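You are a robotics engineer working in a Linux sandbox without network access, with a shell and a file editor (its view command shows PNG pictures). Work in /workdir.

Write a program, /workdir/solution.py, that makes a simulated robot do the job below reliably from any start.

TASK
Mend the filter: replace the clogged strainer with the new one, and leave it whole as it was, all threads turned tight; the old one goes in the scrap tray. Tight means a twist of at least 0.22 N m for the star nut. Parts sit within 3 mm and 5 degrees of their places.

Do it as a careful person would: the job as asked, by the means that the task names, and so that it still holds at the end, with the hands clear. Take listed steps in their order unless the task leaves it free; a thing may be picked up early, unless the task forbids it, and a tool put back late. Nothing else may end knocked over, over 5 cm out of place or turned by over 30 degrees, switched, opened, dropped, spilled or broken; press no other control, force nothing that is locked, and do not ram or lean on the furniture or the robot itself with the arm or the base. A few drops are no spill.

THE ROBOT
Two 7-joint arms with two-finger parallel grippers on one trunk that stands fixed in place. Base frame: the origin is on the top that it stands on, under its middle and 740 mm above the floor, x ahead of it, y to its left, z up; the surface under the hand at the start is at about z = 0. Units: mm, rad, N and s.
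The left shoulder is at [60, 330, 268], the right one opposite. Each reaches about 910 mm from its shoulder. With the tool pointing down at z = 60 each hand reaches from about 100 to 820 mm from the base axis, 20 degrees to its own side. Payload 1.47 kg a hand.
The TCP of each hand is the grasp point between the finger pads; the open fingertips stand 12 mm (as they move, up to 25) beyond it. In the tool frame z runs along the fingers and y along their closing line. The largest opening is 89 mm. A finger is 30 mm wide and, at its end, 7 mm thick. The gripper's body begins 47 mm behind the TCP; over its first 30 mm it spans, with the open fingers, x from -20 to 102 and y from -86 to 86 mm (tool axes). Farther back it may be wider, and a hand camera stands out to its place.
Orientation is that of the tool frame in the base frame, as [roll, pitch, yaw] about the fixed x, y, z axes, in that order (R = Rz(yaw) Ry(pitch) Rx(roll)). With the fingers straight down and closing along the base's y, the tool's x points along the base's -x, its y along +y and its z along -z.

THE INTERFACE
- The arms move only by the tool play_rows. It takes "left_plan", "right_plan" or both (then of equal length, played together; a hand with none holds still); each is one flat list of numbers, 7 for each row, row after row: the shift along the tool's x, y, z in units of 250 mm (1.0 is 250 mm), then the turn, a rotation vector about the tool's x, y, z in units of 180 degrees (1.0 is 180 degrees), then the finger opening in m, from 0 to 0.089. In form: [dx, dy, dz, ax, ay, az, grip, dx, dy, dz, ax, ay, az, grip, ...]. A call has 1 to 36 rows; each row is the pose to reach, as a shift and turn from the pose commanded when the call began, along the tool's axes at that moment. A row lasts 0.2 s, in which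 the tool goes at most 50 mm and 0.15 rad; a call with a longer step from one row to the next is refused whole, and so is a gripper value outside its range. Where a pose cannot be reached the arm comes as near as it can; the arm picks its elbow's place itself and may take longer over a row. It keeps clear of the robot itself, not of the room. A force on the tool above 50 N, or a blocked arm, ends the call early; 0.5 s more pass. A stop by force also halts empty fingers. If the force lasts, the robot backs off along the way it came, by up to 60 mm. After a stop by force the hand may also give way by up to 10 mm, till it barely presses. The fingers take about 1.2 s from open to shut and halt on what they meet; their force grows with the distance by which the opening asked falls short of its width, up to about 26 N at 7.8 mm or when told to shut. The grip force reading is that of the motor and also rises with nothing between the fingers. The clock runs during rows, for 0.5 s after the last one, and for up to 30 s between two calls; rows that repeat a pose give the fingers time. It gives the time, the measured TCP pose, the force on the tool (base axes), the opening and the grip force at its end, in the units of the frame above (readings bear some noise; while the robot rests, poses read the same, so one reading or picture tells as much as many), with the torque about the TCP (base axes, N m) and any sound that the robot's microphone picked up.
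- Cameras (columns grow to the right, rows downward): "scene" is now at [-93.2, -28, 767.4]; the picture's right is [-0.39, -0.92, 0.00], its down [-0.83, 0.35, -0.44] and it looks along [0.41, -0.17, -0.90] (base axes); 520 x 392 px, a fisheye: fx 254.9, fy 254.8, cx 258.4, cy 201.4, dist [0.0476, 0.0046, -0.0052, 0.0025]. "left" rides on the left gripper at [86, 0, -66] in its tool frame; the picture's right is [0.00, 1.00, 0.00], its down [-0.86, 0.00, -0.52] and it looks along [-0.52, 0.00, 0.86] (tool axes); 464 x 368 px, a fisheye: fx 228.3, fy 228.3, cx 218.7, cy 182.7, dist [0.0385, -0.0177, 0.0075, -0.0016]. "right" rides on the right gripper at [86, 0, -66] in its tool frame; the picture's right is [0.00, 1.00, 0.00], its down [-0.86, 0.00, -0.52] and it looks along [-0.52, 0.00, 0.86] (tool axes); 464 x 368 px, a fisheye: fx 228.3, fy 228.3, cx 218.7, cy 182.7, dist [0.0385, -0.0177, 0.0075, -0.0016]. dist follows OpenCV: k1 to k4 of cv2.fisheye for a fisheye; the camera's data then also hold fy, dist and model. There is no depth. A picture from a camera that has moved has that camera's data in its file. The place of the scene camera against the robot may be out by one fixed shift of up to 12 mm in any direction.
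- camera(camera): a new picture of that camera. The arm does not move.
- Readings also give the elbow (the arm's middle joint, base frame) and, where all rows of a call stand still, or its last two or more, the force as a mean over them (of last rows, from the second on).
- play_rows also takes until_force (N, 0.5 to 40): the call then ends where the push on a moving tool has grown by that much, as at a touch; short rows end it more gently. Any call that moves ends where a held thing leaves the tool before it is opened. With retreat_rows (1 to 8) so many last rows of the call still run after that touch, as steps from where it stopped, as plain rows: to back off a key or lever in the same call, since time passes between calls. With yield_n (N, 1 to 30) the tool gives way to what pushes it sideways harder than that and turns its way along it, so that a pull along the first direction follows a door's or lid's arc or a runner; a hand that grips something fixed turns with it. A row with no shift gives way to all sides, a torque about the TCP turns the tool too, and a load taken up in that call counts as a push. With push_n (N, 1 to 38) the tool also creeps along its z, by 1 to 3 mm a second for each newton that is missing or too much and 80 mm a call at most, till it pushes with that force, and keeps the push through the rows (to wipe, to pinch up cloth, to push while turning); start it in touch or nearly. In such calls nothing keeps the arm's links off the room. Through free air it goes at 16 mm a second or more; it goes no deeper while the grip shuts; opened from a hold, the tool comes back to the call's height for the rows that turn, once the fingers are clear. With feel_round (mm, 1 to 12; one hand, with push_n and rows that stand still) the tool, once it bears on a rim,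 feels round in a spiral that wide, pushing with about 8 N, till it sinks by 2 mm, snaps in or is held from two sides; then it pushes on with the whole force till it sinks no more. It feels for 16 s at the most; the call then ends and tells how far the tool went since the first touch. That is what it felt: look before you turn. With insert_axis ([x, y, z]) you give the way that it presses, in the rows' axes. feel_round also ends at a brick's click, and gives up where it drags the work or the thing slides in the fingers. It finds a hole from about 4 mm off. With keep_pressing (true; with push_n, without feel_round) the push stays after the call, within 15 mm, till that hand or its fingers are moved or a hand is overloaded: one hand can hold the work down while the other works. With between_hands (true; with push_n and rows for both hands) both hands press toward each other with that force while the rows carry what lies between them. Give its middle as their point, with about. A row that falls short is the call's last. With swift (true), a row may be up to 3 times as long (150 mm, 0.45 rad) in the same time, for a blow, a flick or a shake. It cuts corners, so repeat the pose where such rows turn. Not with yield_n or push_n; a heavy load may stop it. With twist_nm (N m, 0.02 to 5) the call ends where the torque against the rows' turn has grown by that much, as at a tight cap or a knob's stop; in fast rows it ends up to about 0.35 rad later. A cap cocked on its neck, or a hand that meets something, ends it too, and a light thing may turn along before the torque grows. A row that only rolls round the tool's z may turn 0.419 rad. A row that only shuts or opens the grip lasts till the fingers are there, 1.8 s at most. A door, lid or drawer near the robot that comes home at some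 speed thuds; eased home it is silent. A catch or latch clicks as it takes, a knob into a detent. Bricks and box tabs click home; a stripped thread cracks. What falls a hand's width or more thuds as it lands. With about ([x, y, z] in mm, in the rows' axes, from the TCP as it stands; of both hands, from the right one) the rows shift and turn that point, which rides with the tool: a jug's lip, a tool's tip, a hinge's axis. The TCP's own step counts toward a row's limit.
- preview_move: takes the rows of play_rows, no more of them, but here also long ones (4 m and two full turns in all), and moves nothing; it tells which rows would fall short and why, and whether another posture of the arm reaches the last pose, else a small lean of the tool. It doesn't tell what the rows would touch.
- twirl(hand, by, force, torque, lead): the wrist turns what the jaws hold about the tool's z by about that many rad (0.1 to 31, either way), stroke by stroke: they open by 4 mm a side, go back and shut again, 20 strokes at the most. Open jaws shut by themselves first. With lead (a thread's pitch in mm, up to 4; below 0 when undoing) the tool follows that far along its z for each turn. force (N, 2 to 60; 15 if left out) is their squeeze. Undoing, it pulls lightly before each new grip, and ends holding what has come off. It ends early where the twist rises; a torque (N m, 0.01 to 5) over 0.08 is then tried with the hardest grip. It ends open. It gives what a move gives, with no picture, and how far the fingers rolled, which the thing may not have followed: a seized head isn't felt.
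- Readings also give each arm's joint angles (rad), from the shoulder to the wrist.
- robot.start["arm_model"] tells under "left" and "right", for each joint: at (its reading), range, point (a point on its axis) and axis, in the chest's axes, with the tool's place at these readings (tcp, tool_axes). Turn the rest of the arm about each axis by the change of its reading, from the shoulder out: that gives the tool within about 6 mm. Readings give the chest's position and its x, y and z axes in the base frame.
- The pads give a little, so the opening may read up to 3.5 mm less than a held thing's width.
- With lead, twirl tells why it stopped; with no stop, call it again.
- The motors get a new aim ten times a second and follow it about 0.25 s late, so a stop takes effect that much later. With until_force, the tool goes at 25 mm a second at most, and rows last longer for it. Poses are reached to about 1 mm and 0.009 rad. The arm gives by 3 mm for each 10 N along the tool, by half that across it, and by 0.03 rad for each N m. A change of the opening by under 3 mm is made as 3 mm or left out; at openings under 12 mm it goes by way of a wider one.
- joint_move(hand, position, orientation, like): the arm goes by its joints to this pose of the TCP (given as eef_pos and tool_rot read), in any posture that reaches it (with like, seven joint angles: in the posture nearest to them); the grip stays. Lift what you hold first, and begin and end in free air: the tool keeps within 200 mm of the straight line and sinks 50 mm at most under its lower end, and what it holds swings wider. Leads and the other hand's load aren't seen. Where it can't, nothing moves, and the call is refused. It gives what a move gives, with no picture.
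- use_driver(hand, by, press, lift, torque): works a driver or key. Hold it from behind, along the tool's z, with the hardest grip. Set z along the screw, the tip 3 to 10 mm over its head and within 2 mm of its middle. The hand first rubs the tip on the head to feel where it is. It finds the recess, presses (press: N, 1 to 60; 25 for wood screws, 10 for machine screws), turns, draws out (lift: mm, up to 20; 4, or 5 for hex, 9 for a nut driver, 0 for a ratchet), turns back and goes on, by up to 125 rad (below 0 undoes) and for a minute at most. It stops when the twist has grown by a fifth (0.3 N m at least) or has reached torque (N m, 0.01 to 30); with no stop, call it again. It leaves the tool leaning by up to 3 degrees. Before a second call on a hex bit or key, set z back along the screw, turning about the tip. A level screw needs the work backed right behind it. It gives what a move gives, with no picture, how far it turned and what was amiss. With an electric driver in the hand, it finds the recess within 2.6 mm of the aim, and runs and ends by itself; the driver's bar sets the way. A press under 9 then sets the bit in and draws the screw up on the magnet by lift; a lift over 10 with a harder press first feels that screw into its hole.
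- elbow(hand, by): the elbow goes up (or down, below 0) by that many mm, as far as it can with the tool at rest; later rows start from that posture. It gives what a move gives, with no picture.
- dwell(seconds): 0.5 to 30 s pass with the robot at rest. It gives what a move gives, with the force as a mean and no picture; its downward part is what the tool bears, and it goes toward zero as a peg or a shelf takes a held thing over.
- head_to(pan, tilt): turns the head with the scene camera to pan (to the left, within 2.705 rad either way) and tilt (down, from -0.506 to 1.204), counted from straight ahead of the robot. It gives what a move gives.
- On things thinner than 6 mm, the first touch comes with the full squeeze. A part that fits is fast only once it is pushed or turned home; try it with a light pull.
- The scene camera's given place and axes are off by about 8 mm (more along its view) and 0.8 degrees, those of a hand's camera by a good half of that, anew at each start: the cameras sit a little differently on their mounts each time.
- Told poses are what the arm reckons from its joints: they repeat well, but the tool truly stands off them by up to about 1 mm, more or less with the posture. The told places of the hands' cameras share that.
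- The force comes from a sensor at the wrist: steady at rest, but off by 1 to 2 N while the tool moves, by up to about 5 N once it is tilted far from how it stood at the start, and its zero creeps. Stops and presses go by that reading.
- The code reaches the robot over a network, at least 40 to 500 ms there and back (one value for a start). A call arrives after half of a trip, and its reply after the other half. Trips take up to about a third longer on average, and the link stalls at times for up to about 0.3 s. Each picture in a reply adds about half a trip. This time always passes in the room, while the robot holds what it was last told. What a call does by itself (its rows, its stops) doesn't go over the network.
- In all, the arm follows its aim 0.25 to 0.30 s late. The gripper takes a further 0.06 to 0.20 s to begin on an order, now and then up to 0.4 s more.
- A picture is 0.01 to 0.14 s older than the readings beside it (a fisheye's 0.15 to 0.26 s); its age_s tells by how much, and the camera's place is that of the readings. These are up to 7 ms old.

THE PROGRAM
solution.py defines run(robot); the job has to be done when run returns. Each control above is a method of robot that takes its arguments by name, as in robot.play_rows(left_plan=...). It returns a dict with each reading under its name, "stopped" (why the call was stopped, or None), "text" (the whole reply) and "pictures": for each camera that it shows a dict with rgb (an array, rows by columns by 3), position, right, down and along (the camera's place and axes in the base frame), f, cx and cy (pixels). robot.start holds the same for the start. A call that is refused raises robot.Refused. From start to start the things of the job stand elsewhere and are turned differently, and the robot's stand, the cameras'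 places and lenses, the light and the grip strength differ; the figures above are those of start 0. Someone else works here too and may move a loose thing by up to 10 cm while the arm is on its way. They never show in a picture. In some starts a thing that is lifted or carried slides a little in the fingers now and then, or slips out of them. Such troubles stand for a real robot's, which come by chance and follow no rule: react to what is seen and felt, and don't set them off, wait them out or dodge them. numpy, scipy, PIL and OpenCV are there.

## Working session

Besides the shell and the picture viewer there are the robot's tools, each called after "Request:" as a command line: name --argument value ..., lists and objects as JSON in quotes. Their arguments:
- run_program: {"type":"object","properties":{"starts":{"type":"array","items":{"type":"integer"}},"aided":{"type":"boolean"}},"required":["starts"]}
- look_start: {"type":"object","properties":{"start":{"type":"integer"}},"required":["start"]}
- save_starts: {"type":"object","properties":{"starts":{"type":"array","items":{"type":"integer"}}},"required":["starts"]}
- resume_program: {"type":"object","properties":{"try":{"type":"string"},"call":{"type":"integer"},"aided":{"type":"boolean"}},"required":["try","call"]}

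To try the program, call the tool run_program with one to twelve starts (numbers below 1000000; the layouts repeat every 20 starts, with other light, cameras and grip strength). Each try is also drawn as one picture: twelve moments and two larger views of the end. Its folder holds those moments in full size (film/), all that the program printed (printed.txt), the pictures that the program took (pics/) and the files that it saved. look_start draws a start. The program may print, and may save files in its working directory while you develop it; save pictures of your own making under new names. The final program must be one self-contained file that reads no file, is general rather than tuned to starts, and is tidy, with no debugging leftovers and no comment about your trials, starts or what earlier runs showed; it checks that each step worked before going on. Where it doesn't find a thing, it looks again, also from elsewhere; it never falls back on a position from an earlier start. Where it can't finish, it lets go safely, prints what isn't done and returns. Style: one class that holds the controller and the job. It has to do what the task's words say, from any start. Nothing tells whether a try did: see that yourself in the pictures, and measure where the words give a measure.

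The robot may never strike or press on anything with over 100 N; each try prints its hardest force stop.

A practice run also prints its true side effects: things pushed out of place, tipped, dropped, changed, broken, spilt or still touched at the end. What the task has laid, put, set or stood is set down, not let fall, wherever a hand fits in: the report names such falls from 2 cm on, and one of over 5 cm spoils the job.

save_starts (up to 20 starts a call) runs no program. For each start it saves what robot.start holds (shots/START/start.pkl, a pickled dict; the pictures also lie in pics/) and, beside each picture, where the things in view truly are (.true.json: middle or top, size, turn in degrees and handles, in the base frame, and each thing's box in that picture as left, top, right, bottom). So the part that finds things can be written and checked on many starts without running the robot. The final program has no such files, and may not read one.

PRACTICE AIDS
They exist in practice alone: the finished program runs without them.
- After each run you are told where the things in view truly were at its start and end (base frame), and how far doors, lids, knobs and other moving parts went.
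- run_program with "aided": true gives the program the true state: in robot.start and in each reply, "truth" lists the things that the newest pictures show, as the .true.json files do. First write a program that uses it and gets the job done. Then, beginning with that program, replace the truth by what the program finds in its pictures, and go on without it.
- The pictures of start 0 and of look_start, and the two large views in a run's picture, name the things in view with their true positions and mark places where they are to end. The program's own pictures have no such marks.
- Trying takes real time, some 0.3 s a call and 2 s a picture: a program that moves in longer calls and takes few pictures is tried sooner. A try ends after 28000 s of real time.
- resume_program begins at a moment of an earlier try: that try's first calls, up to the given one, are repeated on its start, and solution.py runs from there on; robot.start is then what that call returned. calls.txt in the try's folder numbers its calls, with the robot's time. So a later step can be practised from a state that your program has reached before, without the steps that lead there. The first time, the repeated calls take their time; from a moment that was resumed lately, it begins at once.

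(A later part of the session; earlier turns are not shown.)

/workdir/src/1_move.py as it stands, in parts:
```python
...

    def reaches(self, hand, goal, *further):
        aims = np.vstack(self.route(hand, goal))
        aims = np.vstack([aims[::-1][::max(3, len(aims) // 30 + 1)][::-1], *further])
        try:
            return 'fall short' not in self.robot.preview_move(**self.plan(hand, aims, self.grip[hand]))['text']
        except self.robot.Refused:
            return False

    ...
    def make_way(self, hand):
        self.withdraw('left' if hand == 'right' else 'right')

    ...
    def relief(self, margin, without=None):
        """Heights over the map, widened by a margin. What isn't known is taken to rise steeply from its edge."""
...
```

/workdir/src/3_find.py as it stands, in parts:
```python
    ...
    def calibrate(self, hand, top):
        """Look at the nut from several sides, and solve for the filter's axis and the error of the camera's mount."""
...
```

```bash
        """The cheapest of the (cost, hand, aim) options that has room and that the arm reaches from above."""
        aims = np.array([aim for _, _, aim in options])
        tight, easy, roomy = (self.clearance(aims, hull, self.relief(margin, without)) for margin in (0, 5, 20))
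        costs = np.array([cost for cost, _, _ in options]) + 8 * (easy < 0.5) + 2 * (roomy < 0.5)
        for index in np.argsort(costs):
            _, hand, aim = options[index]
            turned = SIDE[hand] * (aim[3] - self.polar(hand, aim)[1])
            if tight[index] > 0.5 and 0.2 < turned < 2 * np.pi - 0.4:
                self.make_way(hand) if self.held else None
                if self.reaches(hand, aim + lift * UP, aim + lift / 2 * UP, aim, aim - 8 * UP):
                    return hand, aim
        return None, None

E
cat > src/3_find.py <<'E'
    # ---------------------------------------------------------------- finding things

    def look(self, camera):
        self.rest()
        return self.view(self.robot.camera(camera=camera)['pictures'][camera], camera)

    def around(self, place, reach, step):
        span = np.arange(-reach, reach + 0.1, step)
        return self.pose(np.asarray(place) + self.grid(span, span, [0]))

    def find_filter(self, scene):
        """Find the filter in the scene, then make sure of it and of each hand's camera from close by."""
        poses = self.pose(self.grid(np.arange(120, 520, 4), np.arange(-450, 450, 4), [PARTS['nut'].seat]))
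        score = self.colour_match(scene, FILTER_MARKS, poses)
        for _ in range(3):
            rough = poses[score.argmax(), :3, 3]
            score[np.linalg.norm(poses[:, :3, 3] - rough, axis=1) < 60] = -1
            self.main = 'left' if rough[1] > -40 else 'right'
            other = 'right' if self.main == 'left' else 'left'
            self.axis = {self.main: rough[:2]}
            self.bare[:] = False
            self.note_bench(scene)
            views = self.calibrate(other, rough)
            if views:
                views += self.calibrate(self.main, np.append(self.axis[other], rough[2]))
            if len(views) > 8:
                axes = np.array([scene.picture[key] for key in ('right', 'down', 'along')])
                self.mount['scene'] = np.append(axes @ np.append(self.axis[self.main] - rough[:2], 0), np.zeros(3))
                self.bare[:] = False
                for view in views + [scene]:
                    self.note_bench(self.mounted(view, self.mount[view.camera]))
                return True
        return False

    def calibrate(self, hand, top):
        """Look at the nut from several sides, and solve for the filter's axis and the error of the camera's mount."""
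        views, pixels = [], []
        spread = np.array([6, 6, 6, 0.012, 0.012, 0.012, 30, 30])
        guess = np.array([0, 0, 0, 0, 0, 0, *top[:2]], float)
        solved = guess

        def misses(trial):
            centre = np.append(trial[6:], top[2])
            off = [self.project(self.mounted(view, trial[:6]), centre) - pixel for view, pixel in zip(views, pixels)]
            return np.append(np.ravel(off) / 0.5, (trial - guess) / spread)

        for ahead, aside, height, yaw in ((0, 0, 110, 0), (0, 60, 60, 0), (50, -60, 45, 0), (0, 0, 32, 0),
                                          (0, 0, 40, 1.6), (0, 0, 100, 3.1), (0, 0, 35, 3.1)):
            centre = np.append(solved[6:], top[2])
            aim = self.facing(hand, centre + [ahead, aside, height]) + [0, 0, 0, SIDE[hand] * yaw, 0, 0]
            aim[2] -= min(self.clearance(aim, self.hull(hand), self.relief(10)) - 5, 0)
            if not self.reaches(hand, aim):
                continue
            self.travel(hand, aim, WIDE)
            view = self.mounted(self.look(hand), solved[:6])
            found = self.best_pose(view, 'nut', self.around(centre, 20 if views else 45, 1), (10, 10, 6, 0.01, 0.01))
            if found.share > 0.45 and found.colour > 0.3:
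                views.append(view)
                pixels.append(self.project(view, found.pose[:3, 3]))
                solved = least_squares(misses, solved, x_scale=spread, loss='soft_l1', f_scale=2).x
        if len(views) < 5 or np.median(abs(misses(solved)[:-8])) > 2:
            return []
        self.mount[hand], self.axis[hand] = solved[:6], solved[6:]
        return views

    def find_tray(self, view):
        """Note the red tray's middle and axes, if the view shows enough of it."""
        x, y = np.arange(0, 700, 2), np.arange(-650, 650, 2)
        red = self.sample(view.colours['red'], self.project(view, self.grid(x, y, [25]))).reshape(len(x), -1) > 0.5
        joined = cv2.morphologyEx(red.astype(np.uint8), cv2.MORPH_CLOSE, np.ones((15, 15), np.uint8))
        count, labels = cv2.connectedComponents(joined)
        for label in range(1, count):
            rows, columns = np.nonzero(labels == label)
            middle, size, angle = cv2.minAreaRect(np.column_stack([x[rows], y[columns]]).astype(np.float32))
            if 110 < min(size) and max(size) < 190 and 4 * len(rows) > 0.5 * size[0] * size[1]:
                angle = np.radians(angle + 90 * (size[0] > size[1]))
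                self.tray = Record(middle=np.array(middle), across=np.array([np.cos(angle), np.sin(angle)]))
                return True
        return False

    def tray_depth(self, x, y):
        """How far places lie inside the tray's outer edge."""
        (cos, sin), x, y = self.tray.across, x - self.tray.middle[0], y - self.tray.middle[1]
        return np.minimum(65 - abs(x * cos + y * sin), 75 - abs(y * cos - x * sin))

    def where(self, part):
        """'filter', 'tray' or 'bench' for a part that is known to rest there properly, else None."""
        pose, shape = self.places.get(part), PARTS[part]
        if pose is None:
            return None
        middle = self.carry(pose, np.array([[0, 0, -shape.height / 2]]))[0]
        if self.tray is not None and self.tray_depth(*middle[:2]) > 12:
            return 'tray'
        if pose[2, 2] < np.cos(0.06):
            return None
        over_seat = pose[2, 3] - shape.seat
        if np.linalg.norm(middle[:2] - self.axis[self.main]) < 3.5 and -2 < over_seat < (9.5 if part == 'nut' else 2):
            return 'filter'
        return 'bench' if abs(pose[2, 3] - shape.height) < 2 else None

    def spot(self, view, part):
        """The pose of a part that no hand holds, if the view shows it: where it was, or anywhere else."""
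        shape, known = PARTS[part], self.places.get(part)
        searches = []
        if known is not None:
            searches.append((self.around((0, 0, 0), 6, 1) + known - np.eye(4), STANDING))
        on_rod = self.pose(np.append(self.axis[self.main], shape.seat) + self.grid(*[np.arange(-3, 4)] * 2, range(30)))
        searches.append((on_rod, (3, 3, 10, 0.03, 0.03)))
        places = self.grid(np.arange(0, 620, 2.5), np.arange(-560, 560, 2.5), [shape.height])
        places = places[np.linalg.norm(places - view.centre, axis=1) < 450]
        if self.tray is not None:
            places[:, 2] += TRAY_FLOOR * (self.tray_depth(places[:, 0], places[:, 1]) > 0)
        searches.append((self.pose(places), STANDING))
        for poses, freedom in searches:
            found = self.best_pose(view, part, poses, freedom)
            if found.share > 0.5 and found.colour > 0.45:
                return found.pose
        return None

    def watch(self, hand, part):
        """Look for a part with a hand's camera and note where it is. Returns how far it is from where it was."""
        view = self.look(hand)
        self.note_bench(view)
        known, pose = self.places.get(part), self.spot(view, part)
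        if pose is None:
            self.places.pop(part, None)
            return np.inf
        self.places[part] = pose
        return np.inf if known is None else np.linalg.norm((pose - known)[:3, 2:] * [40, 1])

    def search(self, part, hint=None):
        """Look for a part from above, first near the hint and then all over the bench."""
        stops = [(x, y) for x in (330, 220) for y in (100, 300, -100, -300)] + [(330, 470), (330, -470)]
        stops.sort(key=lambda stop: np.linalg.norm(stop - (self.axis[self.main] if hint is None else hint[:2])))
        for x, y in ([] if hint is None else [hint[:2] + [30, 0]]) + stops:
            for hand in sorted(SIDE, key=lambda hand: abs(self.polar(hand, np.array([x, y]))[0] - 380)):
                aim = self.facing(hand, (x, y, 230))
                aim[2] -= min(self.clearance(aim, self.hull(hand), self.relief(15)) - 10, 0)
                if self.reaches(hand, aim):
                    self.travel(hand, aim, WIDE)
                    self.watch(hand, part)
                    break
            if part in self.places:
                return
        raise RuntimeError(f'the {PARTS[part].name} is nowhere to be seen')

    def fit_held(self, view, hand, part, near):
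        """The pose in the tool's frame of the part between the fingers, sought about the given one."""
        tool = self.tool(self.actual(hand))
        for reach, tilt in ((3, 0.1), (16, 0.7)):
            shifts, tilts = np.linspace(-reach, reach, 2 * reach + 1), np.arange(-tilt, tilt + 0.01, 0.05)
            changes = self.grid(shifts, [0], shifts, [0], tilts, [0])
            poses = self.pose(near[:3, 3] + changes[:, :3], changes[:, 3:])
            poses[:, :3, :3] = poses[:, :3, :3] @ near[:3, :3]
            found = self.best_pose(view, part, tool @ poses, HELD, tool[:3, :3])
            if found.share > 0.6 and found.colour > 0.45:
                break
        return np.linalg.inv(tool) @ found.pose if found.share > 0.45 else None

    def look_at_held(self):
        """Bring the pose of the held part up to date, since it may have slid. Returns the view."""
        held = self.held
        view = self.look(held.hand)
        self.check_hold(held.hand)
        seen = self.fit_held(view, held.hand, held.part, held.pose)
        if seen is not None:
            held.pose = self.pose(seen[:3, 3] + held.bias[:3], held.bias[3:])
            held.pose[:3, :3] = held.pose[:3, :3] @ seen[:3, :3]
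        return view

E
cat > src/4_job.py <<'E'
    # ---------------------------------------------------------------- taking and placing

    def grasps(self, part, preferred):
        """Ways to take a part where it is now, as (cost, hand, aim)."""
        top, shape = self.places[part][:3, 3], PARTS[part]
        options = []
        for hand in SIDE:
            for sixths in range(-2, 10):
                for lean in (0, 0.27, -0.27):
                    aim = self.facing(hand, top) + [0, 0, shape.grasp, SIDE[hand] * sixths * np.pi / 6, lean, 0]
                    aim[:3] -= self.tool(aim)[:3, 2] * 3 * abs(lean) / 0.27 * (part == 'nut')
                    options.append((3 * (hand != preferred) + 0.3 * abs(sixths) + 20 * abs(lean), hand, aim))
        return options

    def pick(self, part, preferred):
        """Close in on a part, looking on the way, and lift it. Does nothing more if the part has been moved."""
        shape = PARTS[part]
        opening = 2 * shape.radius + 26
        on_rod = self.where(part) == 'filter'
        options = self.grasps(part, preferred)
        hand, aim = self.choose(options, self.hull(preferred, opening), part, 80)
        if hand is None:
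            raise RuntimeError(f'no hand can get at the {shape.name}')
        offset = aim[:3] - self.places[part][:3, 3]
        self.travel(hand, aim + 80 * UP, opening)
        for height in (80, 32 - shape.grasp, 0):
            if height < 80 and not self.move(hand, aim + height * UP, 4, until_force=5):
                raise InterruptedError(f'the fingers met something on the way down to the {shape.name}')
            if self.watch(hand, part) > 6:
                self.rise(hand, 80 - height)
                return
            aim[:3] = self.places[part][:3, 3] + offset
        if on_rod and part in ('nut', 'dome'):
            self.seats[part, hand] = self.places[part][:2, 3]
        self.move(hand, aim)
        self.set_grip(hand, 0)
        if abs(self.readings[hand + '_finger_gap'] - 2 * shape.radius) > 5:
            raise InterruptedError(f'the fingers did not close on the {shape.name}')
        self.take_hold(hand, part)
        if on_rod and part == 'nut':
            self.unscrew(hand)
        if on_rod:
            self.draw_off(hand, part)
        else:
            self.rise(hand, 20, 10)

    def take_hold(self, hand, part):
        """Note how the part sits in the fingers while its pose is known, and what a free fit makes of that."""
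        view, resting = self.look(hand), self.places.pop(part)
        resting = self.best_pose(view, part, self.around((0, 0, 0), 3, 1) + resting - np.eye(4), STANDING).pose
        pose = np.linalg.inv(self.tool(self.actual(hand))) @ resting
        seen = self.fit_held(view, hand, part, pose)
        bias = np.zeros(6) if seen is None else np.append((pose - seen)[:3, 3], np.cross(seen[:3, 2], pose[:3, 2]))
        self.held = Record(hand=hand, part=part, pose=pose, bias=bias)

    def draw_off(self, hand, part):
        """Lift the held part clear of the rod."""
        clear = self.carrying(np.append(self.axis[hand], ROD_TOP + 14 + PARTS[part].height), self.aim[hand][3])
        if not self.rise(hand, clear[2] - self.aim[hand][2], 5, until_force=10):
            raise InterruptedError(f'the {PARTS[part].name} caught on the rod')

    def carrying(self, top, yaw):
        """The aim that holds the part upright with its top at this place."""
        pose = self.held.pose
        aim = np.array([*top, yaw, np.arctan2(-pose[0, 2], -pose[2, 2]), 0])
        aim[:3] -= self.tool(aim)[:3, :3] @ pose[:3, 3]
        return aim

    def held_top(self):
        return (self.tool(self.actual(self.held.hand)) @ self.held.pose)[:3, 3]

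    def placings(self, top):
        hand = self.held.hand
        yaw = self.facing(hand, top)[3]
        return [(0.3 * abs(sixths), hand, self.carrying(top, yaw + SIDE[hand] * sixths * np.pi / 6))
                for sixths in range(-2, 10)]

    def parking_spots(self):
        """Roomy places on the bench for the held part, best first."""
        shape, here = PARTS[self.held.part], self.held_top()[:2]
        free = cv2.distanceTransform((self.relief(0) == 0).astype(np.uint8), cv2.DIST_L2, 5) * CELL
        spots, room = self.grid(MAP_X[::4], MAP_Y[::4]), free[::4, ::4].ravel() - shape.radius
        cost = np.linalg.norm(spots - here, axis=1) + 5 * np.maximum(65 - room, 0)
        for hand in SIDE:
            cost += 2 * np.maximum(330 - self.polar(hand, spots)[0], 0)
        if self.where('old') != 'tray':
            lane = np.linspace(self.axis[self.main], self.tray.middle, 20)
            cost += 2 * np.maximum(70 - np.linalg.norm(spots[:, None] - lane, axis=2).min(1), 0)
        usable = (room > 25) & (spots[:, 0] > 130) & (spots[:, 0] < 450) & (abs(spots[:, 1]) < 450)
        return [np.append(spot, shape.height) for spot in spots[usable][np.argsort(cost[usable])][:12]]

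    def put(self, goal):
        """Take the held part to its goal, or to a free place on the bench if this hand can't get it there."""
        hand, part = self.held.hand, self.held.part
        shape = PARTS[part]
        if goal == 'filter' and self.seat():
            return
        tops = [np.append(self.tray.middle, TRAY_FLOOR + shape.height)] if goal == 'tray' else []
        for top in tops + self.parking_spots():
            _, aim = self.choose(self.placings(top), self.hull(hand, 2 * shape.radius + 16), None, 30)
            if aim is not None:
                break
        else:
            raise RuntimeError(f'there is no place to set the {shape.name} down')
        to_tray = top[2] > shape.height
        self.travel(hand, aim + (60 if to_tray else 25) * UP)
        view = self.look_at_held()
        if to_tray and (not self.find_tray(view) or self.tray_depth(*top[:2]) < 45):
            return
        self.move(hand, self.carrying(top + [0, 0, 20], aim[3]), 15)
        self.move(hand, self.carrying(top + [0, 0, 6], aim[3]), 4, until_force=3)
        self.move(hand, self.carrying(top - [0, 0, 6], aim[3]), 1.5, until_force=3)
        self.release()

    def seat(self):
        """Lower the held part over the rod and let go once it is home. False if this hand can't get there."""
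        hand, part = self.held.hand, self.held.part
        shape = PARTS[part]
        home = shape.seat + (8 if part == 'nut' else 0)
        centre = self.seats.get((part, hand), self.axis[hand])
        above = np.append(centre, ROD_TOP + 8 + shape.height)
        _, aim = self.choose(self.placings(above), self.hull(hand), None, 10)
        if aim is None:
            return False
        self.travel(hand, aim + 6 * UP)
        for offset in np.vstack([np.zeros((2, 2)), self.ring(1.3, 0, 4)[:, :2], self.ring(2.4, 0, 8)[:, :2]]):
            self.look_at_held()
            self.move(hand, self.carrying(above + [*offset, 0], aim[3]), 10)
            self.aim[hand] += 0.3 * (self.actual(hand) - self.aim[hand])
            for height, step in ((min(home + 30, above[2]), 4), (home - 3, 1.5)):
                if not self.move(hand, self.carrying([*centre + offset, height], aim[3]), step, until_force=4):
                    break
            if self.held_top()[2] > home + 1.5:
                self.move(hand, self.carrying([*centre + offset, home - 3], aim[3]), 1.5, until_force=5)
            self.look_at_held()
            if self.held_top()[2] < home + (1.5 if part != 'new' else 3):
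                self.release()
                return True
            self.draw_off(hand, part)
        return False

    def release(self):
        """Open the fingers, draw back and look where the part has ended."""
        held, self.held = self.held, None
        hand, shape = held.hand, PARTS[held.part]
        top = (self.tool(self.actual(hand)) @ held.pose)[:3, 3]
        level = min((shape.height, shape.height + TRAY_FLOOR, shape.seat + 8 * (held.part == 'nut')),
                    key=lambda level: abs(level - top[2]))
        self.places[held.part] = self.pose([*top[:2], level])
        self.set_grip(hand, 2 * shape.radius + 16)
        self.rise(hand, 45, 15)
        self.watch(hand, held.part)

    def transfer(self, part, goal, preferred):
        """Get a part to its goal, however often it has to be found and taken anew."""
        hint = None
        for _ in range(12):
            try:
                if not self.held:
                    if part not in self.places:
                        self.search(part, hint)
                    if self.where(part) == goal:
                        return
                    hint = self.places[part][:3, 3]
                    self.pick(part, preferred)
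                if self.held:
                    self.put(goal)
            except InterruptedError as trouble:
                print(f'Trying again: {trouble}.')
                hint = self.recover()
        raise RuntimeError(f'the {PARTS[part].name} would not go to the {goal}')

    def recover(self):
        """After a mishap, get the busy hand clear if it is empty. Returns where that hand was."""
        hand = min(SIDE, key=lambda hand: abs(self.aim[hand][1] - 450 * SIDE[hand]) < 30)
        place = self.aim[hand][:3]
        if not self.held:
            self.rest(2)
            self.set_grip(hand, max(self.grip[hand], 70))
            self.rise(hand, 40)
        return place

    # ---------------------------------------------------------------- the thread

    def turn(self, hand, angle, count, lift=0.0, hold=0, **limits):
        """Roll the gripped nut by an angle, counter-clockwise from above, following its thread."""
        rows = np.linspace(0, angle, count + 1)[1:, None] * [0, 0, PITCH / (2 * np.pi), 1, 0, 0] + lift * UP
        return self.play(hand, self.aim[hand] + np.vstack([rows] + [rows[-1]] * hold), **limits)

    def regrip(self, hand, yaw, height):
        """Let go of the nut, roll to a yaw and take it again."""
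        start, goal = self.aim[hand], np.array([*self.axis[hand], height, yaw, 0, 0])
        rows = np.linspace(start, goal, int(abs(yaw - start[3]) / 0.38) + 2)[1:]
        rows[:, [0, 1, 4, 5]] = start[[0, 1, 4, 5]]
        self.play(hand, [start, *rows, rows[-1], rows[-1]], [52] * (len(rows) + 2) + [0])

    def stroke_yaws(self, hand):
        yaw = self.facing(hand, (*self.axis[hand], 0))[3]
        return sorted((yaw, yaw + SIDE[hand] * STROKE))

    def unscrew(self, hand):
        """Undo the gripped nut stroke by stroke, pulling lightly, till it comes away in the fingers."""
        low, high = self.stroke_yaws(hand)
        height = self.aim[hand][2]
        for _ in range(16):
            self.rest()
            slack, angle = self.force(hand)[2], high - self.aim[hand][3]
            self.turn(hand, angle, int(angle / 0.38) + 1, lift=1.0)
            self.play(hand, [self.aim[hand] + 1.5 * UP] * 4)
            if slack - self.force(hand)[2] < 3 and self.rise(hand, 6, 1, until_force=4):
                return
            height += PITCH * angle / (2 * np.pi)
            self.move(hand, np.array([*self.aim[hand][:2], height, *self.aim[hand][3:]]))
            self.regrip(hand, low, height)
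        self.held = None
        raise RuntimeError('the star nut does not come off')

    def twist(self, hand):
        """The mean torque with which the nut resists being tightened."""
        torques = []
        for _ in range(8):
            self.rest()
            torques.append(self.readings[hand + '_torque'][2])
        return np.mean(torques)

    def tighten(self):
        """Run the nut down the rod and turn it tight. Returns the torque that it then holds."""
        hand = self.main
        low, high = self.stroke_yaws(hand)
        height = self.places['nut'][2, 3] + PARTS['nut'].grasp
        aim = np.array([*self.axis[hand], height, low if hand == 'left' else high, 0, 0])
        self.travel(hand, aim + 36 * UP, 56)
        self.move(hand, aim, 4, until_force=5)
        for _ in range(14):
            self.regrip(hand, high, height)
            if not self.turn(hand, -STROKE, 11, lift=-0.5, twist_nm=0.15):
                break
            height = max(height - PITCH * STROKE / (2 * np.pi), PARTS['nut'].seat + PARTS['nut'].grasp)
        else:
            return 0.0
        self.turn(hand, 0.6, 3)
        self.regrip(hand, (low + high) / 2, PARTS['nut'].seat + PARTS['nut'].grasp)
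        self.turn(hand, -1.5, 25, twist_nm=0.1)
        self.turn(hand, -0.25, 5)
        for _ in range(9):
            torque = self.twist(hand)
            if torque > TIGHT + 0.08:
                break
            self.turn(hand, -0.05, 1)
        self.set_grip(hand, 56)
        self.rise(hand, 45, 15)
        return torque

    # ---------------------------------------------------------------- the job

    def survey(self):
        """Find the filter, the tray and the new strainer."""
        for hand in SIDE:
            self.withdraw(hand)
        for pan, tilt in ((0.1, 1.1), (-0.3, 1.0), (0.4, 1.0)):
            self.readings = self.robot.head_to(pan=pan, tilt=tilt)
            scene = self.look('scene')
            if self.find_tray(scene) and self.find_filter(scene):
                break
            for hand in SIDE:
                self.withdraw(hand)
        else:
            raise RuntimeError('the filter and the tray were not both found')
        self.find_tray(scene)
        for part in ('nut', 'dome', 'old'):
            self.places[part] = self.pose([*self.axis[self.main], PARTS[part].seat])
        poses = self.pose(self.grid(np.arange(40, 560, 3), np.arange(-500, 500, 3), [PARTS['new'].height]))
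        score = self.colour_match(scene, PARTS['new'].marks, poses)
        if score.max() > 0.4:
            self.places['new'] = poses[score.argmax()]
        else:
            self.search('new')

    def mend(self):
        self.survey()
        scrapper = 'left' if self.tray.middle[1] > 0 else 'right'
        self.transfer('nut', 'bench', self.main)
        self.transfer('dome', 'bench', self.main)
        self.transfer('old', 'tray', scrapper)
        self.transfer('new', 'filter', self.main)
        self.transfer('dome', 'filter', self.main)
        self.transfer('nut', 'filter', self.main)
        print('torque', self.tighten())
        self.watch(self.main, 'nut')
        for hand in SIDE:
            self.withdraw(hand)


def run(robot):
    FilterMender(robot).mend()
E
sed -i 's/        self.axis = {}\n        self.places/X/' src/0_head.py; python3 - <<'E'
s=open('/workdir/src/0_head.py').read()
s=s.replace("        self.axis = {}\n","        self.axis = {}\n        self.seats = {}\n")
open('/workdir/src/0_head.py','w').write(s)
E
cat > dev/footer.py <<'E'


# ======== development only
import traceback, time, pickle
TRUE = {'nut': 'star nut', 'dome': 'filter dome', 'new': 'strainer', 'old': 'clogged strainer'}
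np.set_printoptions(precision=2, suppress=True, linewidth=200)


class Spy:
    def __init__(s, robot):
        s.r = robot; s.start = robot.start; s.Refused = robot.Refused; s.n = 0; s.truth = robot.start.get('truth'); s.t = 0
    def __getattr__(s, name):
        def call(**kw):
            s.n += 1
            r = getattr(s.r, name)(**kw)
            if r.get('truth'): s.truth = r['truth']
            s.t = r.get('t', s.t)
            if name == 'preview_move' and 'fall short' in r['text'] and VERBOSE > 1: print('      preview', r['text'][:200])
            extra = r['text'].split('head pan')[-1].split('\n')[1:] if name != 'preview_move' else []
            extra = [e for e in extra if e.strip() and not e.startswith(('truth', 'left_', 'right_', 'chest'))] if name != 'camera' else []
            if r.get('stopped') or extra:
                print(f'   #{s.n} t={s.t} stopped:', (r.get('stopped') or '')[:90], '|', ' / '.join(extra)[:200])
            return r
        return call


VERBOSE = 1


def tilt_of(pose):
    return round(float(np.degrees(np.arccos(np.clip(pose[2, 2], -1, 1)))), 1)


class Dev(FilterMender):
    def true(s, part):
        for t in s.robot.truth or []:
            if t['name'] == TRUE.get(part, part): return t['centre'], t['tilt'], t['yaw']
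    def log(s, *a):
        print(f'#{s.robot.n} t={s.robot.t:.0f}', *a)
    def mid(s, part, pose):
        return s.carry(pose, np.array([[0, 0, -PARTS[part].height / 2]]))[0]
    def look(s, camera):
        v = super().look(camera)
        s.shots.append(dict(n=s.robot.n, camera=camera, truth=s.robot.truth, mount=s.mount[camera].copy(), held=s.held and dict(vars(s.held)),
                            tool=None if camera == 'scene' else s.tool(s.actual(camera)), places=dict(s.places), axis=dict(s.axis), tray=s.tray and dict(vars(s.tray))))
        return v
    def best_pose(s, view, part, *a, **k):
        f = super().best_pose(view, part, *a, **k); s.fits.append((round(float(f.share), 2), round(float(f.colour), 2))); return f
    def took(s):
        f, s.fits = s.fits, []; return f
    def calibrate(s, hand, top):
        v = super().calibrate(hand, top); s.log('calibrate', hand, 'from', top, len(v), 'mount', s.mount[hand] * [1, 1, 1, 1e3, 1e3, 1e3], 'axis', s.axis.get(hand), s.took()); return v
    def survey(s):
        super().survey(); s.log('survey tray', s.tray.middle, 'new', s.places['new'][:3, 3], s.true('new'), s.true('nut'))
        cv2.imwrite('relief.png', s.relief(0)[::-1, ::-1].clip(0, 255).astype(np.uint8))
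    def watch(s, hand, part):
        d = super().watch(hand, part); p = s.places.get(part)
        s.log('  watch', part, hand, None if p is None else (s.mid(part, p), tilt_of(p)), s.where(part), 'true', s.true(part), 'moved %.1f' % d, s.took()); return d
    def choose(s, *a, **k):
        r = super().choose(*a, **k); s.log('  choose', *r); return r
    def show_held(s, tag):
        h = s.held; p = s.tool(s.actual(h.hand)) @ h.pose
        s.log('  ' + tag, h.part, h.pose[:3, 3], np.degrees(h.pose[:2, 2]), 'mid', s.mid(h.part, p), 'true', s.true(h.part), 'gap', s.readings[h.hand + '_finger_gap'], s.readings[h.hand + '_grasp_force'], 'F', s.force(h.hand), s.took())
    def take_hold(s, *a):
        super().take_hold(*a); s.show_held('hold'); s.log('    bias', s.held.bias * [1, 1, 1, 57, 57, 57])
    def look_at_held(s):
        v = super().look_at_held(); s.show_held('held'); return v
    def transfer(s, *a):
        s.log('TRANSFER', *a); return super().transfer(*a)
    def regrip(s, hand, *a):
        if VERBOSE > 1: s.log('    regrip', s.actual(hand), s.force(hand), s.readings[hand + '_torque'], s.true('nut'))
        return super().regrip(hand, *a)
    def unscrew(s, hand):
        super().unscrew(hand); s.log('  unscrewed', s.true('nut'))
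    def twist(s, hand):
        t = super().twist(hand); s.log('  twist %.3f' % t, 'yaw %.3f' % s.actual(hand)[3], s.true('nut'), s.readings[hand + '_grasp_force']); return t
    def recover(s, *a):
        s.log('RECOVER', {p: s.true(p) for p in PARTS}); r = super().recover(*a); s.log('   then', {p: s.true(p) for p in PARTS}); return r


def run(robot):
    job = Dev(Spy(robot)); job.fits = []; job.shots = []
    try:
        job.mend()
    except Exception:
        traceback.print_exc(file=__import__('sys').stdout)
    job.log('END', {p: job.true(p) for p in PARTS})
    pickle.dump(job.shots, open('shots.pkl', 'wb'))
E
cat > dev/build.sh <<'E'
#!/bin/bash
# dev/build.sh [final|N]: join the sources into solution.py, with the development footer unless "final"
cd /workdir
cat src/[0-9]_*.py > solution.py
if [ "$1" != final ]; then sed "s/^VERBOSE = 1/VERBOSE = ${1:-1}/" dev/footer.py >> solution.py; fi
python3 -m py_compile solution.py && wc -l solution.py
E
chmod +x dev/build.sh; dev/build.sh 2
cat > dev/tscene.py <<'E'
import sys,json,numpy as np,pickle,cv2
sys.path.insert(0,'.')
import solution as S
class R: pass
for s in range(20):
    r=R(); r.start=pickle.load(open(f'shots/{s}/start.pkl','rb'))
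    m=S.FilterMender(r); v=m.view(r.start['pictures']['scene'],'scene')
    t={x['name']:x for x in json.load(open(f'shots/{s}/pics/000_scene.true.json'))['things']}
    P=m.pose(m.grid(np.arange(120,520,4),np.arange(-450,450,4),[148])); sc=m.colour_match(v,S.FILTER_MARKS,P); p=P[sc.argmax(),:3,3]; b=sc.max()
    sc[np.linalg.norm(P[:,:3,3]-p,axis=1)<60]=-1
    e=p[:2]-t['star nut']['centre'][:2]
    ok=m.find_tray(v)
    Q=m.pose(m.grid(np.arange(40,560,3),np.arange(-500,500,3),[72])); s2=m.colour_match(v,S.PARTS['new'].marks,Q); q=Q[s2.argmax(),:3,3]
    print(s,'filter',e,round(b,2),round(sc.max(),2),'tray',ok and (m.tray.middle-t['star nut']['centre'][:2]-[30,-360]-e),ok and m.tray.across,'new',q[:2]-t['strainer']['centre'][:2]-e,round(s2.max(),2))
E
python3 dev/tscene.py
```

```text
1019 solution.py
0 filter [ 0. -4.] 2.87 2.45 tray [-1.  6.] [0. 1.] new [2. 1.] 1.0
1 filter [-6.  6.] 2.83 1.73 tray [ 6. 12.] [0. 1.] new [ 2. -5.] 0.94
2 filter [-10.  10.] 2.75 1.77 tray [3. 3.] [0. 1.] new [-2.  0.] 0.99
3 filter [-2. 22.] 2.72 1.79 tray [3. 1.] [0. 1.] new [-3.  3.] 1.0
4 filter [14. -4.] 2.72 1.96 tray False False new [-2.  2.] 1.0
5 filter [ -4. -18.] 2.73 1.75 tray [ 5. 19.] [0. 1.] new [ 6. 13.] 1.0
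6 filter [ 2. 18.] 2.68 2.08 tray [4. 6.] [0. 1.] new [4. 5.] 1.0
7 filter [0. 6.] 2.82 1.85 tray [ 4. -1.] [0. 1.] new [5. 0.] 0.91
8 filter [-10.  12.] 2.7 1.97 tray [7. 4.] [0. 1.] new [-2.  4.] 1.0
9 filter [-2.  0.] 2.78 2.02 tray [13. -8.] [0. 1.] new [ 2. -2.] 1.0
10 filter [4. 4.] 2.99 2.28 tray [-2.  7.] [0. 1.] new [ 1. -1.] 0.99
11 filter [ 10. -16.] 2.9 2.09 tray [  4. -10.] [0. 1.] new [-5.  3.] 1.0
12 filter [-6. 12.] 2.82 2.19 tray [ 4. -4.] [0. 1.] new [-5. -1.] 1.0
13 filter [ 2. -8.] 2.72 2.1 tray [-3.  3.] [0. 1.] new [2. 2.] 0.99
14 filter [ 2. -6.] 2.77 1.94 tray False False new [-3.  1.] 0.97
15 filter [12.  6.] 2.72 1.69 tray [-1. -3.] [0. 1.] new [3. 1.] 0.66
16 filter [-10.   0.] 2.79 1.76 tray [ 1. 12.] [0. 1.] new [ 4. -4.] 0.93
17 filter [-10.   6.] 2.74 1.77 tray [11.  5.] [0. 1.] new [ 233. -774.] 0.35
18 filter [-16.   2.] 2.92 2.06 tray [-2.  6.] [0. 1.] new [2. 3.] 1.0
19 filter [6. 8.] 2.76 1.93 tray [2. 7.] [0. 1.] new [ 1. -1.] 0.99
```

Request:
run_program --starts '[0]' --aided true

```text
start 0: the program ran to its end; ended at 124 s after 164 calls; force stops 0; side effects: none; picture: runs/014_start0/film.png
truly, at the start (base frame, mm): strainer middle [101.0, 130.0, 36.0], turned -90.0 degrees; filter dome middle [240.0, 50.0, 85.0], turned -90.0 degrees; star nut middle [240.0, 50.0, 139.0], turned -90.0 degrees; clogged strainer middle [240.0, 50.0, 76.0], turned -90.0 degrees; scrap top [270.0, -310.0, 4.0], turned -90.0 degrees; leaflet middle [512.0, 32.0, 133.0], turned -89.0 degrees; scrap tray middle [270.0, -310.0, 18.0], turned -90.0 degrees
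truly, at the end (base frame, mm): strainer middle [101.0, 130.0, 36.0], turned -90.0 degrees; filter dome middle [240.0, 50.0, 85.0], turned -90.0 degrees; star nut middle [240.0, 50.0, 139.0], turned -90.0 degrees; clogged strainer middle [240.0, 50.0, 76.0], turned -90.0 degrees; scrap top [270.0, -310.0, 4.0], turned -90.0 degrees; scrap tray middle [270.0, -310.0, 18.0], turned -90.0 degrees; parts tub middle [550.0, 500.0, 35.0], turned -3.0 degrees
; short by 121.0 mm and 0.384 rad; no clear posture reaches the last pose from here)
      preview right hand would fall short: row 4, 5 (row 4: the arm is stretched; short by 81.0 mm and 0.0 rad; no clear posture reaches the last pose from here)
      preview right hand would fall short: row 4, 5 (row 4: the arm is stretched; short by 121.0 mm and 0.0 rad; no clear posture reaches the last pose from here)
#155 t=115 calibrate right from [516. 442. 148.] 0 mount [-4.86 -1.97  9.74  3.62 -9.59 14.11] axis None []
      preview right hand would fall short: row 6, 7, 8 (row 6: the arm is stretched; short by 45.0 mm and 0.314 rad; no clear posture reaches the last pose from here)
      preview right hand would fall short: row 6, 7, 8, 9 (row 6: the arm is stretched; short by 39.0 mm and 0.262 rad; no clear posture reaches the last pose from here)
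      preview right hand would fall short: row 6, 7, 8, 9 (row 6: the arm is stretched; short by 14.0 mm and 0.105 rad; no clear posture reaches the last pose from here)
      preview right hand would fall short: row 6, 7, 8 (row 6: the arm is stretched; short by 35.0 mm and 0.244 rad; no clear posture reaches the last pose from here)
      preview right hand would fall short: row 4, 5 (row 4: the arm is stretched; short by 78.0 mm and 0.279 rad; no clear posture reaches the last pose from here)
      preview right hand would fall short: row 3, 4 (row 3: the arm is stretched; short by 29.0 mm and 0.0 rad; no clear posture reaches the last pose from here)
      preview right hand would fall short: row 3, 4 (row 3: the arm is stretched; short by 66.0 mm and 0.0 rad; no clear posture reaches the last pose from here)
#162 t=115 calibrate right from [512. 382. 148.] 0 mount [-4.86 -1.97  9.74  3.62 -9.59 14.11] axis None []
Traceback (most recent call last):
  File "solution.py", line 1015, in run
    job.mend()
    ~~~~~~~~^^
  File "solution.py", line 916, in mend
    self.survey()
    ~~~~~~~~~~~^^
  File "solution.py", line 985, in survey
    super().survey(); s.log('survey tray', s.tray.middle, 'new', s.places['new'][:3, 3], s.true('new'), s.true('nut'))
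    ~~~~~~~~~~~~~~^^
  File "solution.py", line 904, in survey
    raise RuntimeError('the filter and the tray were not both found')
RuntimeError: the filter and the tray were not both found
#164 t=124 END {'nut': ([240.0, 50.0, 139.0], 0, -90.0), 'dome': ([240.0, 50.0, 85.0], 0, -90.0), 'new': ([101.0, 130.0, 36.0], 0, -90.0), 'old': ([240.0, 50.0, 76.0], 0, -90.0)}
```

```bash
cd /workdir; cut -c1-260 runs/014_start0/printed.txt | head -30; ls runs/014_start0/pics | grep png | head -30 | tr '\n' ' '
```

```text
#33 t=38 calibrate right from [240.  50. 148.] 7 mount [-4.38 -1.99  9.61  4.76 -5.65  9.18] axis [240.27  50.4 ] [(0.75, 0.9), (0.79, 0.91), (0.8, 0.99), (0.82, 0.96), (0.74, 0.4), (0.66, 0.96), (0.8, 0.98)]
      preview left hand would fall short: row 4 (row 4: the arm would meet the other arm; short by 104.0 mm and 0.209 rad; no clear posture reaches the last pose from here)
      preview left hand would fall short: row 3 (row 3: the arm would meet the other arm; short by 31.0 mm and 0.07 rad; no clear posture reaches the last pose from here; it does with the tool turned by [-0.262, 0.
      preview left hand would fall short: row 4 (row 4: the arm would meet the other arm; short by 128.0 mm and 0.227 rad; no clear posture reaches the last pose from here; it does with the tool turned by [-0.367, 
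      preview left hand would fall short: row 4 (row 4: the arm would meet the other arm; short by 92.0 mm and 0.175 rad; no clear posture reaches the last pose from here; it does with the tool turned by [-0.524, 0
      preview left hand would fall short: row 4 (row 4: the arm would meet the other arm; short by 84.0 mm and 0.14 rad; no clear posture reaches the last pose from here; it does with the tool turned by [0.017, -0.
      preview left hand would fall short: row 5, 6 (row 5: the arm would meet the other arm; short by 19.0 mm and 0.105 rad; no clear posture reaches the last pose from here)
      preview left hand would fall short: row 5, 6 (row 5: the arm would meet the other arm; short by 16.0 mm and 0.087 rad; no clear posture reaches the last pose from here; it does with the tool turned by [-0.017
#40 t=38 calibrate left from [240.27  50.4  148.  ] 0 mount [0. 0. 0. 0. 0. 0.] axis [240.  50.] []
      preview right hand would fall short: row 5, 6, 7, 8 (row 5: the arm is stretched; short by 11.0 mm and 0.07 rad; no clear posture reaches the last pose from here)
      preview right hand would fall short: row 6, 7, 8, 9 (row 6: the arm is stretched; short by 65.0 mm and 0.384 rad; no clear posture reaches the last pose from here)
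      preview right hand would fall short: row 6, 7, 8, 9 (row 6: the arm is stretched; short by 15.0 mm and 0.105 rad; no clear posture reaches the last pose from here)
      preview right hand would fall short: row 5, 6, 7, 8 (row 5: the arm is stretched; short by 4.0 mm and 0.017 rad; no clear posture reaches the last pose from here)
      preview right hand would fall short: row 4, 5 (row 4: the arm is stretched; short by 110.0 mm and 0.349 rad; no clear posture reaches the last pose from here)
      preview right hand would fall short: row 4, 5 (row 4: the arm is stretched; short by 70.0 mm and 0.0 rad; no clear posture reaches the last pose from here)
      preview right hand would fall short: row 4, 5 (row 4: the arm is stretched; short by 110.0 mm and 0.0 rad; no clear posture reaches the last pose from here)
#47 t=38 calibrate right from [516. 426. 148.] 0 mount [-4.38 -1.99  9.61  4.76 -5.65  9.18] axis None []
      preview right hand would fall short: row 6, 7, 8 (row 6: the arm is stretched; short by 33.0 mm and 0.244 rad; no clear posture reaches the last pose from here)
      preview right hand would fall short: row 6, 7, 8, 9 (row 6: the arm is stretched; short by 26.0 mm and 0.175 rad; no clear posture reaches the last pose from here)
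      preview right hand would fall short: row 6, 7, 8, 9 (row 6: the arm is stretched; short by 6.0 mm and 0.035 rad; no clear posture reaches the last pose from here)
      preview right hand would fall short: row 6, 7, 8 (row 6: the arm is stretched; short by 18.0 mm and 0.14 rad; no clear posture reaches the last pose from here)
      preview right hand would fall short: row 3, 4 (row 3: the arm is stretched; short by 22.0 mm and 0.07 rad; no clear posture reaches the last pose from here)
      preview right hand would fall short: row 3, 4 (row 3: the arm is stretched; short by 18.0 mm and 0.0 rad; no clear posture reaches the last pose from here)
      preview right hand would fall short: row 4, 5 (row 4: the arm is stretched; short by 97.0 mm and 0.0 rad; no clear posture reaches the last pose from here)
#54 t=38 calibrate right from [508. 366. 148.] 0 mount [-4.38 -1.99  9.61  4.76 -5.65  9.18] axis None []
#87 t=78 calibrate right from [240.  46. 148.] 7 mount [-4.46 -2.18  9.52  5.92 -6.28  9.96] axis [240.14  50.39] [(0.78, 0.86), (0.8, 0.92), (0.85, 0.98), (0.84, 0.92), (0.69, 0.4), (0.66, 0.95), (0.84, 0.99)]
      preview left hand would fall short: row 4 (row 4: the arm would meet the other arm; short by 104.0 mm and 0.209 rad; no clear posture reaches the last pose from here)
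      preview left hand would fall short: row 3 (row 3: the arm would meet the other arm; short by 31.0 mm and 0.07 rad; no clear posture reaches the last pose from here; it does with the tool turned by [-0.262, 0.
      preview left hand would fall short: row 4 (row 4: the arm would meet the other arm; short by 130.0 mm and 0.227 rad; no clear posture reaches the last pose from here; it does with the tool turned by [-0.367, 
      preview left hand would fall short: row 4 (row 4: the arm would meet the other arm; short by 93.0 mm and 0.175 rad; no clear posture reaches the last pose from here; it does with the tool turned by [-0.524, 0
000_left.png 000_right.png 000_scene.png 006_scene.png 011_right.png 015_right.png 020_right.png 025_right.png 029_right.png 035_right.png 039_right.png 067_scene.png 071_right.png 076_right.png 081_right.png 085_right.png 090_right.png 095_right.png 099_right.png 127_scene.png 131_right.png 136_right.png 141_right.png 145_right.png 150_right.png 155_right.png 159_right.png 
```

```bash
cd /workdir; python3 - <<'E'
import re
def sub(f,a,b,n=1):
    s=open(f).read(); assert a in s,(f,a); open(f,'w').write(s.replace(a,b) if n==0 else s.replace(a,b,n))
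sub('src/1_move.py',"""    def reaches(self, hand, goal, *further):
""","""    def reaches(self, hand, goal, *further):
        \"\"\"Whether a hand can travel to the goal and go on through the further aims, with the other hand away.\"\"\"
        self.make_way(hand)
""")
sub('src/1_move.py',"""                self.make_way(hand) if self.held else None
""","")
sub('src/3_find.py',"""            views = self.calibrate(other, rough)
            if views:
                views += self.calibrate(self.main, np.append(self.axis[other], rough[2]))
            if len(views) > 8:
""","""            views = self.calibrate(self.main, rough)
            if views:
                self.axis[other] = self.axis[self.main]
                views += self.calibrate(other, np.append(self.axis[other], rough[2]))
""")
sub('src/3_find.py',"np.arange(120, 520, 4), np.arange(-450, 450, 4)","np.arange(120, 460, 4), np.arange(-400, 400, 4)")
E
cat > dev/sub.py <<'E'
def sub(f,a,b,n=1):
    f='/workdir/'+f; s=open(f).read(); assert a in s,(f,a); open(f,'w').write(s.replace(a,b) if n==0 else s.replace(a,b,n))
E
sed -i "s/r\['text'\]\[:200\]/r['text'][:130]/" dev/footer.py; dev/build.sh 2
```

```text
1020 solution.py
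```

Request:
run_program --starts '[0]' --aided true

```text
start 0: the program ran to its end; ended at 202 s after 128 calls; force stops 0; side effects: wj filter nut is still touched; picture: runs/015_start0/film.png
truly, at the start (base frame, mm): strainer middle [101.0, 130.0, 36.0], turned -90.0 degrees; filter dome middle [240.0, 50.0, 85.0], turned -90.0 degrees; star nut middle [240.0, 50.0, 139.0], turned -90.0 degrees; clogged strainer middle [240.0, 50.0, 76.0], turned -90.0 degrees; scrap top [270.0, -310.0, 4.0], turned -90.0 degrees; leaflet middle [512.0, 32.0, 133.0], turned -89.0 degrees; scrap tray middle [270.0, -310.0, 18.0], turned -90.0 degrees
truly, at the end (base frame, mm): strainer middle [101.0, 130.0, 36.0], turned -90.0 degrees; filter dome middle [240.0, 50.0, 85.0], turned -90.0 degrees; star nut middle [241.0, 50.0, 165.0], turned 44.0 degrees; clogged strainer middle [240.0, 50.0, 76.0], turned -90.0 degrees; scrap top [270.0, -310.0, 4.0], turned -90.0 degrees; leaflet middle [512.0, 32.0, 133.0], turned -89.0 degrees; scrap tray middle [270.0, -310.0, 18.0], turned -90.0 degrees
ool changed by as much as was asked; the c | stopped in row 3 (left hand): the force on the tool changed by as much as was asked; the commanded pose now lies on the row's line, as far along as the tool got
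#87 t=110     regrip [239.6   49.6  158.7    4.     0.01   0.  ] [-3.7  1.3  0.6] [-0.29, -0.09, 0.04] ([240.0, 50.0, 141.0], 0, 9.0)
#92 t=121     regrip [239.5  49.4 159.6   4.   -0.    0. ] [-4.   1.2  0.4] [-0.25, -0.23, -0.03] ([240.0, 50.0, 141.0], 0, -122.0)
#97 t=132     regrip [239.8  49.4 160.2   4.    0.   -0. ] [-4.   1.3  0.7] [-0.1, -0.01, 0.02] ([240.0, 50.0, 142.0], 0, 108.0)
#102 t=143     regrip [239.5   49.3  160.9    4.     0.01  -0.  ] [-5.8  0.6  0.9] [-0.14, -0.04, -0.02] ([240.0, 50.0, 143.0], 0, -23.0)
#107 t=154     regrip [239.2  48.9 162.2   4.    0.    0. ] [-6.   1.   1.2] [-0.08, -0.05, -0.03] ([240.0, 50.0, 144.0], 0, -154.0)
#112 t=166     regrip [239.7  49.4 162.4   4.    0.    0. ] [-7.   2.2 -0.2] [-0.24, -0.25, -0.01] ([240.0, 50.0, 145.0], 0, 76.0)
#117 t=177     regrip [240.   49.7 163.5   4.    0.   -0. ] [-4.3  1.3  1.2] [-0.01, -0.01, 0.04] ([240.0, 50.0, 145.0], 0, -55.0)
#122 t=189     regrip [239.7  49.  164.    4.    0.   -0. ] [-5.3  0.4  1.2] [0.01, -0.02, -0.02] ([240.0, 50.0, 146.0], 0, 175.0)
#127 t=201   unscrewed ([241.0, 50.0, 155.0], 0, 44.0)
#128 t=202   choose None None
#128 t=202   choose None None
#128 t=202   choose None None
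#128 t=202   choose None None
#128 t=202   choose None None
#128 t=202   choose None None
#128 t=202   choose None None
#128 t=202   choose None None
#128 t=202   choose None None
#128 t=202   choose None None
#128 t=202   choose None None
#128 t=202   choose None None
Traceback (most recent call last):
  File "solution.py", line 1016, in run
    job.mend()
    ~~~~~~~~^^
  File "solution.py", line 919, in mend
    self.transfer('nut', 'bench', self.main)
    ~~~~~~~~~~~~~^^^^^^^^^^^^^^^^^^^^^^^^^^^
  File "solution.py", line 1001, in transfer
    s.log('TRANSFER', *a); return super().transfer(*a)
                                  ~~~~~~~~~~~~~~~~^^^^
  File "solution.py", line 804, in transfer
    self.put(goal)
    ~~~~~~~~^^^^^^
  File "solution.py", line 741, in put
    raise RuntimeError(f'there is no place to set the {shape.name} down')
RuntimeError: there is no place to set the star nut down
#128 t=202 END {'nut': ([241.0, 50.0, 165.0], 0, 44.0), 'dome': ([240.0, 50.0, 85.0], 0, -90.0), 'new': ([101.0, 130.0, 36.0], 0, -90.0), 'old': ([240.0, 50.0, 76.0], 0, -90.0)}
```

```bash
cd /workdir; cut -c1-230 runs/015_start0/printed.txt | head -24; head -5 runs/015_start0/calls.txt | cut -c1-200; tail -3 runs/015_start0/calls.txt | cut -c1-200; python3 -c "
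import cv2;im=cv2.imread('runs/015_start0/relief.png',0);import numpy as np
cv2.imwrite('my/z.png',cv2.resize(cv2.applyColorMap((255*(im/255.)**.5).astype(np.uint8),cv2.COLORMAP_TURBO),None,fx=3,fy=3,interpolation=0))"
```

```text
#33 t=34 calibrate left from [240.  48. 148.] 7 mount [  2.6   -0.49 -10.89  -4.89  -2.97  -7.5 ] axis [240.77  49.35] [(0.85, 0.91), (0.85, 0.92), (0.85, 0.99), (0.77, 0.93), (0.91, 0.82), (0.74, 0.89), (0.85, 0.95)]
#62 t=67 calibrate right from [240.77  49.35 148.  ] 7 mount [-4.32 -2.14  9.58  6.07 -5.56 10.15] axis [240.13  50.38] [(0.75, 0.92), (0.78, 0.93), (0.85, 0.98), (0.81, 0.93), (0.66, 0.36), (0.69, 0.93), (0.79, 0.97)]
#62 t=67 survey tray [ 271. -304.] new [106. 127.  72.] ([101.0, 130.0, 36.0], 0, -90.0) ([240.0, 50.0, 139.0], 0, -90.0)
#62 t=67 TRANSFER nut bench left
#64 t=73   choose left [240.77  49.35 157.     0.     0.     0.  ]
#67 t=77   watch nut left (array([240.72,  49.11, 139.02]), 0.0) filter true ([240.0, 50.0, 139.0], 0, -90.0) moved 0.2 [(0.77, 0.9)]
#70 t=82   watch nut left (array([240.69,  49.49, 139.03]), 0.0) filter true ([240.0, 50.0, 139.0], 0, -90.0) moved 0.4 [(0.81, 0.95)]
#73 t=86   watch nut left (array([240.89,  49.43, 139.05]), 0.0) filter true ([240.0, 50.0, 139.0], 0, -90.0) moved 0.2 [(0.73, 1.0)]
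#77 t=90   hold nut [-0.1  -0.33  9.16] [-0.12  0.33] mid [240.92  49.62 139.04] true ([240.0, 50.0, 139.0], 0, -90.0) gap 40.0 25.6 F [-0.2   0.7   1.09] [(0.79, 1.0), (0.81, 1.0)]
#77 t=90     bias [ 0.53  0.03 -0.5  -0.    0.24  0.  ]
#81 t=97     regrip [239.6  49.6 157.9   4.    0.    0. ] [-3.9  1.5  1. ] [-0.26, -0.15, 0.01] ([240.0, 50.0, 140.0], 0, 140.0)
   #86 t=108.7 stopped: stopped in row 3 (left hand): the force on the tool changed by as much as was asked; the c | stopped in row 3 (left hand): the force on the tool changed by as much as was asked; the commanded pose now lies 
#87 t=110     regrip [239.6   49.6  158.7    4.     0.01   0.  ] [-3.7  1.3  0.6] [-0.29, -0.09, 0.04] ([240.0, 50.0, 141.0], 0, 9.0)
#92 t=121     regrip [239.5  49.4 159.6   4.   -0.    0. ] [-4.   1.2  0.4] [-0.25, -0.23, -0.03] ([240.0, 50.0, 141.0], 0, -122.0)
#97 t=132     regrip [239.8  49.4 160.2   4.    0.   -0. ] [-4.   1.3  0.7] [-0.1, -0.01, 0.02] ([240.0, 50.0, 142.0], 0, 108.0)
#102 t=143     regrip [239.5   49.3  160.9    4.     0.01  -0.  ] [-5.8  0.6  0.9] [-0.14, -0.04, -0.02] ([240.0, 50.0, 143.0], 0, -23.0)
#107 t=154     regrip [239.2  48.9 162.2   4.    0.    0. ] [-6.   1.   1.2] [-0.08, -0.05, -0.03] ([240.0, 50.0, 144.0], 0, -154.0)
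#112 t=166     regrip [239.7  49.4 162.4   4.    0.    0. ] [-7.   2.2 -0.2] [-0.24, -0.25, -0.01] ([240.0, 50.0, 145.0], 0, 76.0)
#117 t=177     regrip [240.   49.7 163.5   4.    0.   -0. ] [-4.3  1.3  1.2] [-0.01, -0.01, 0.04] ([240.0, 50.0, 145.0], 0, -55.0)
#122 t=189     regrip [239.7  49.  164.    4.    0.   -0. ] [-5.3  0.4  1.2] [0.01, -0.02, -0.02] ([240.0, 50.0, 146.0], 0, 175.0)
#127 t=201   unscrewed ([241.0, 50.0, 155.0], 0, 44.0)
#128 t=202   choose None None
#128 t=202   choose None None
#128 t=202   choose None None
1 2.2 s play_rows
2 5.0 s play_rows
3 6.5 s head_to
4 7.6 s dwell
5 7.7 s camera
126 199.1 s play_rows
127 200.9 s play_rows
128 202.0 s play_rows
```

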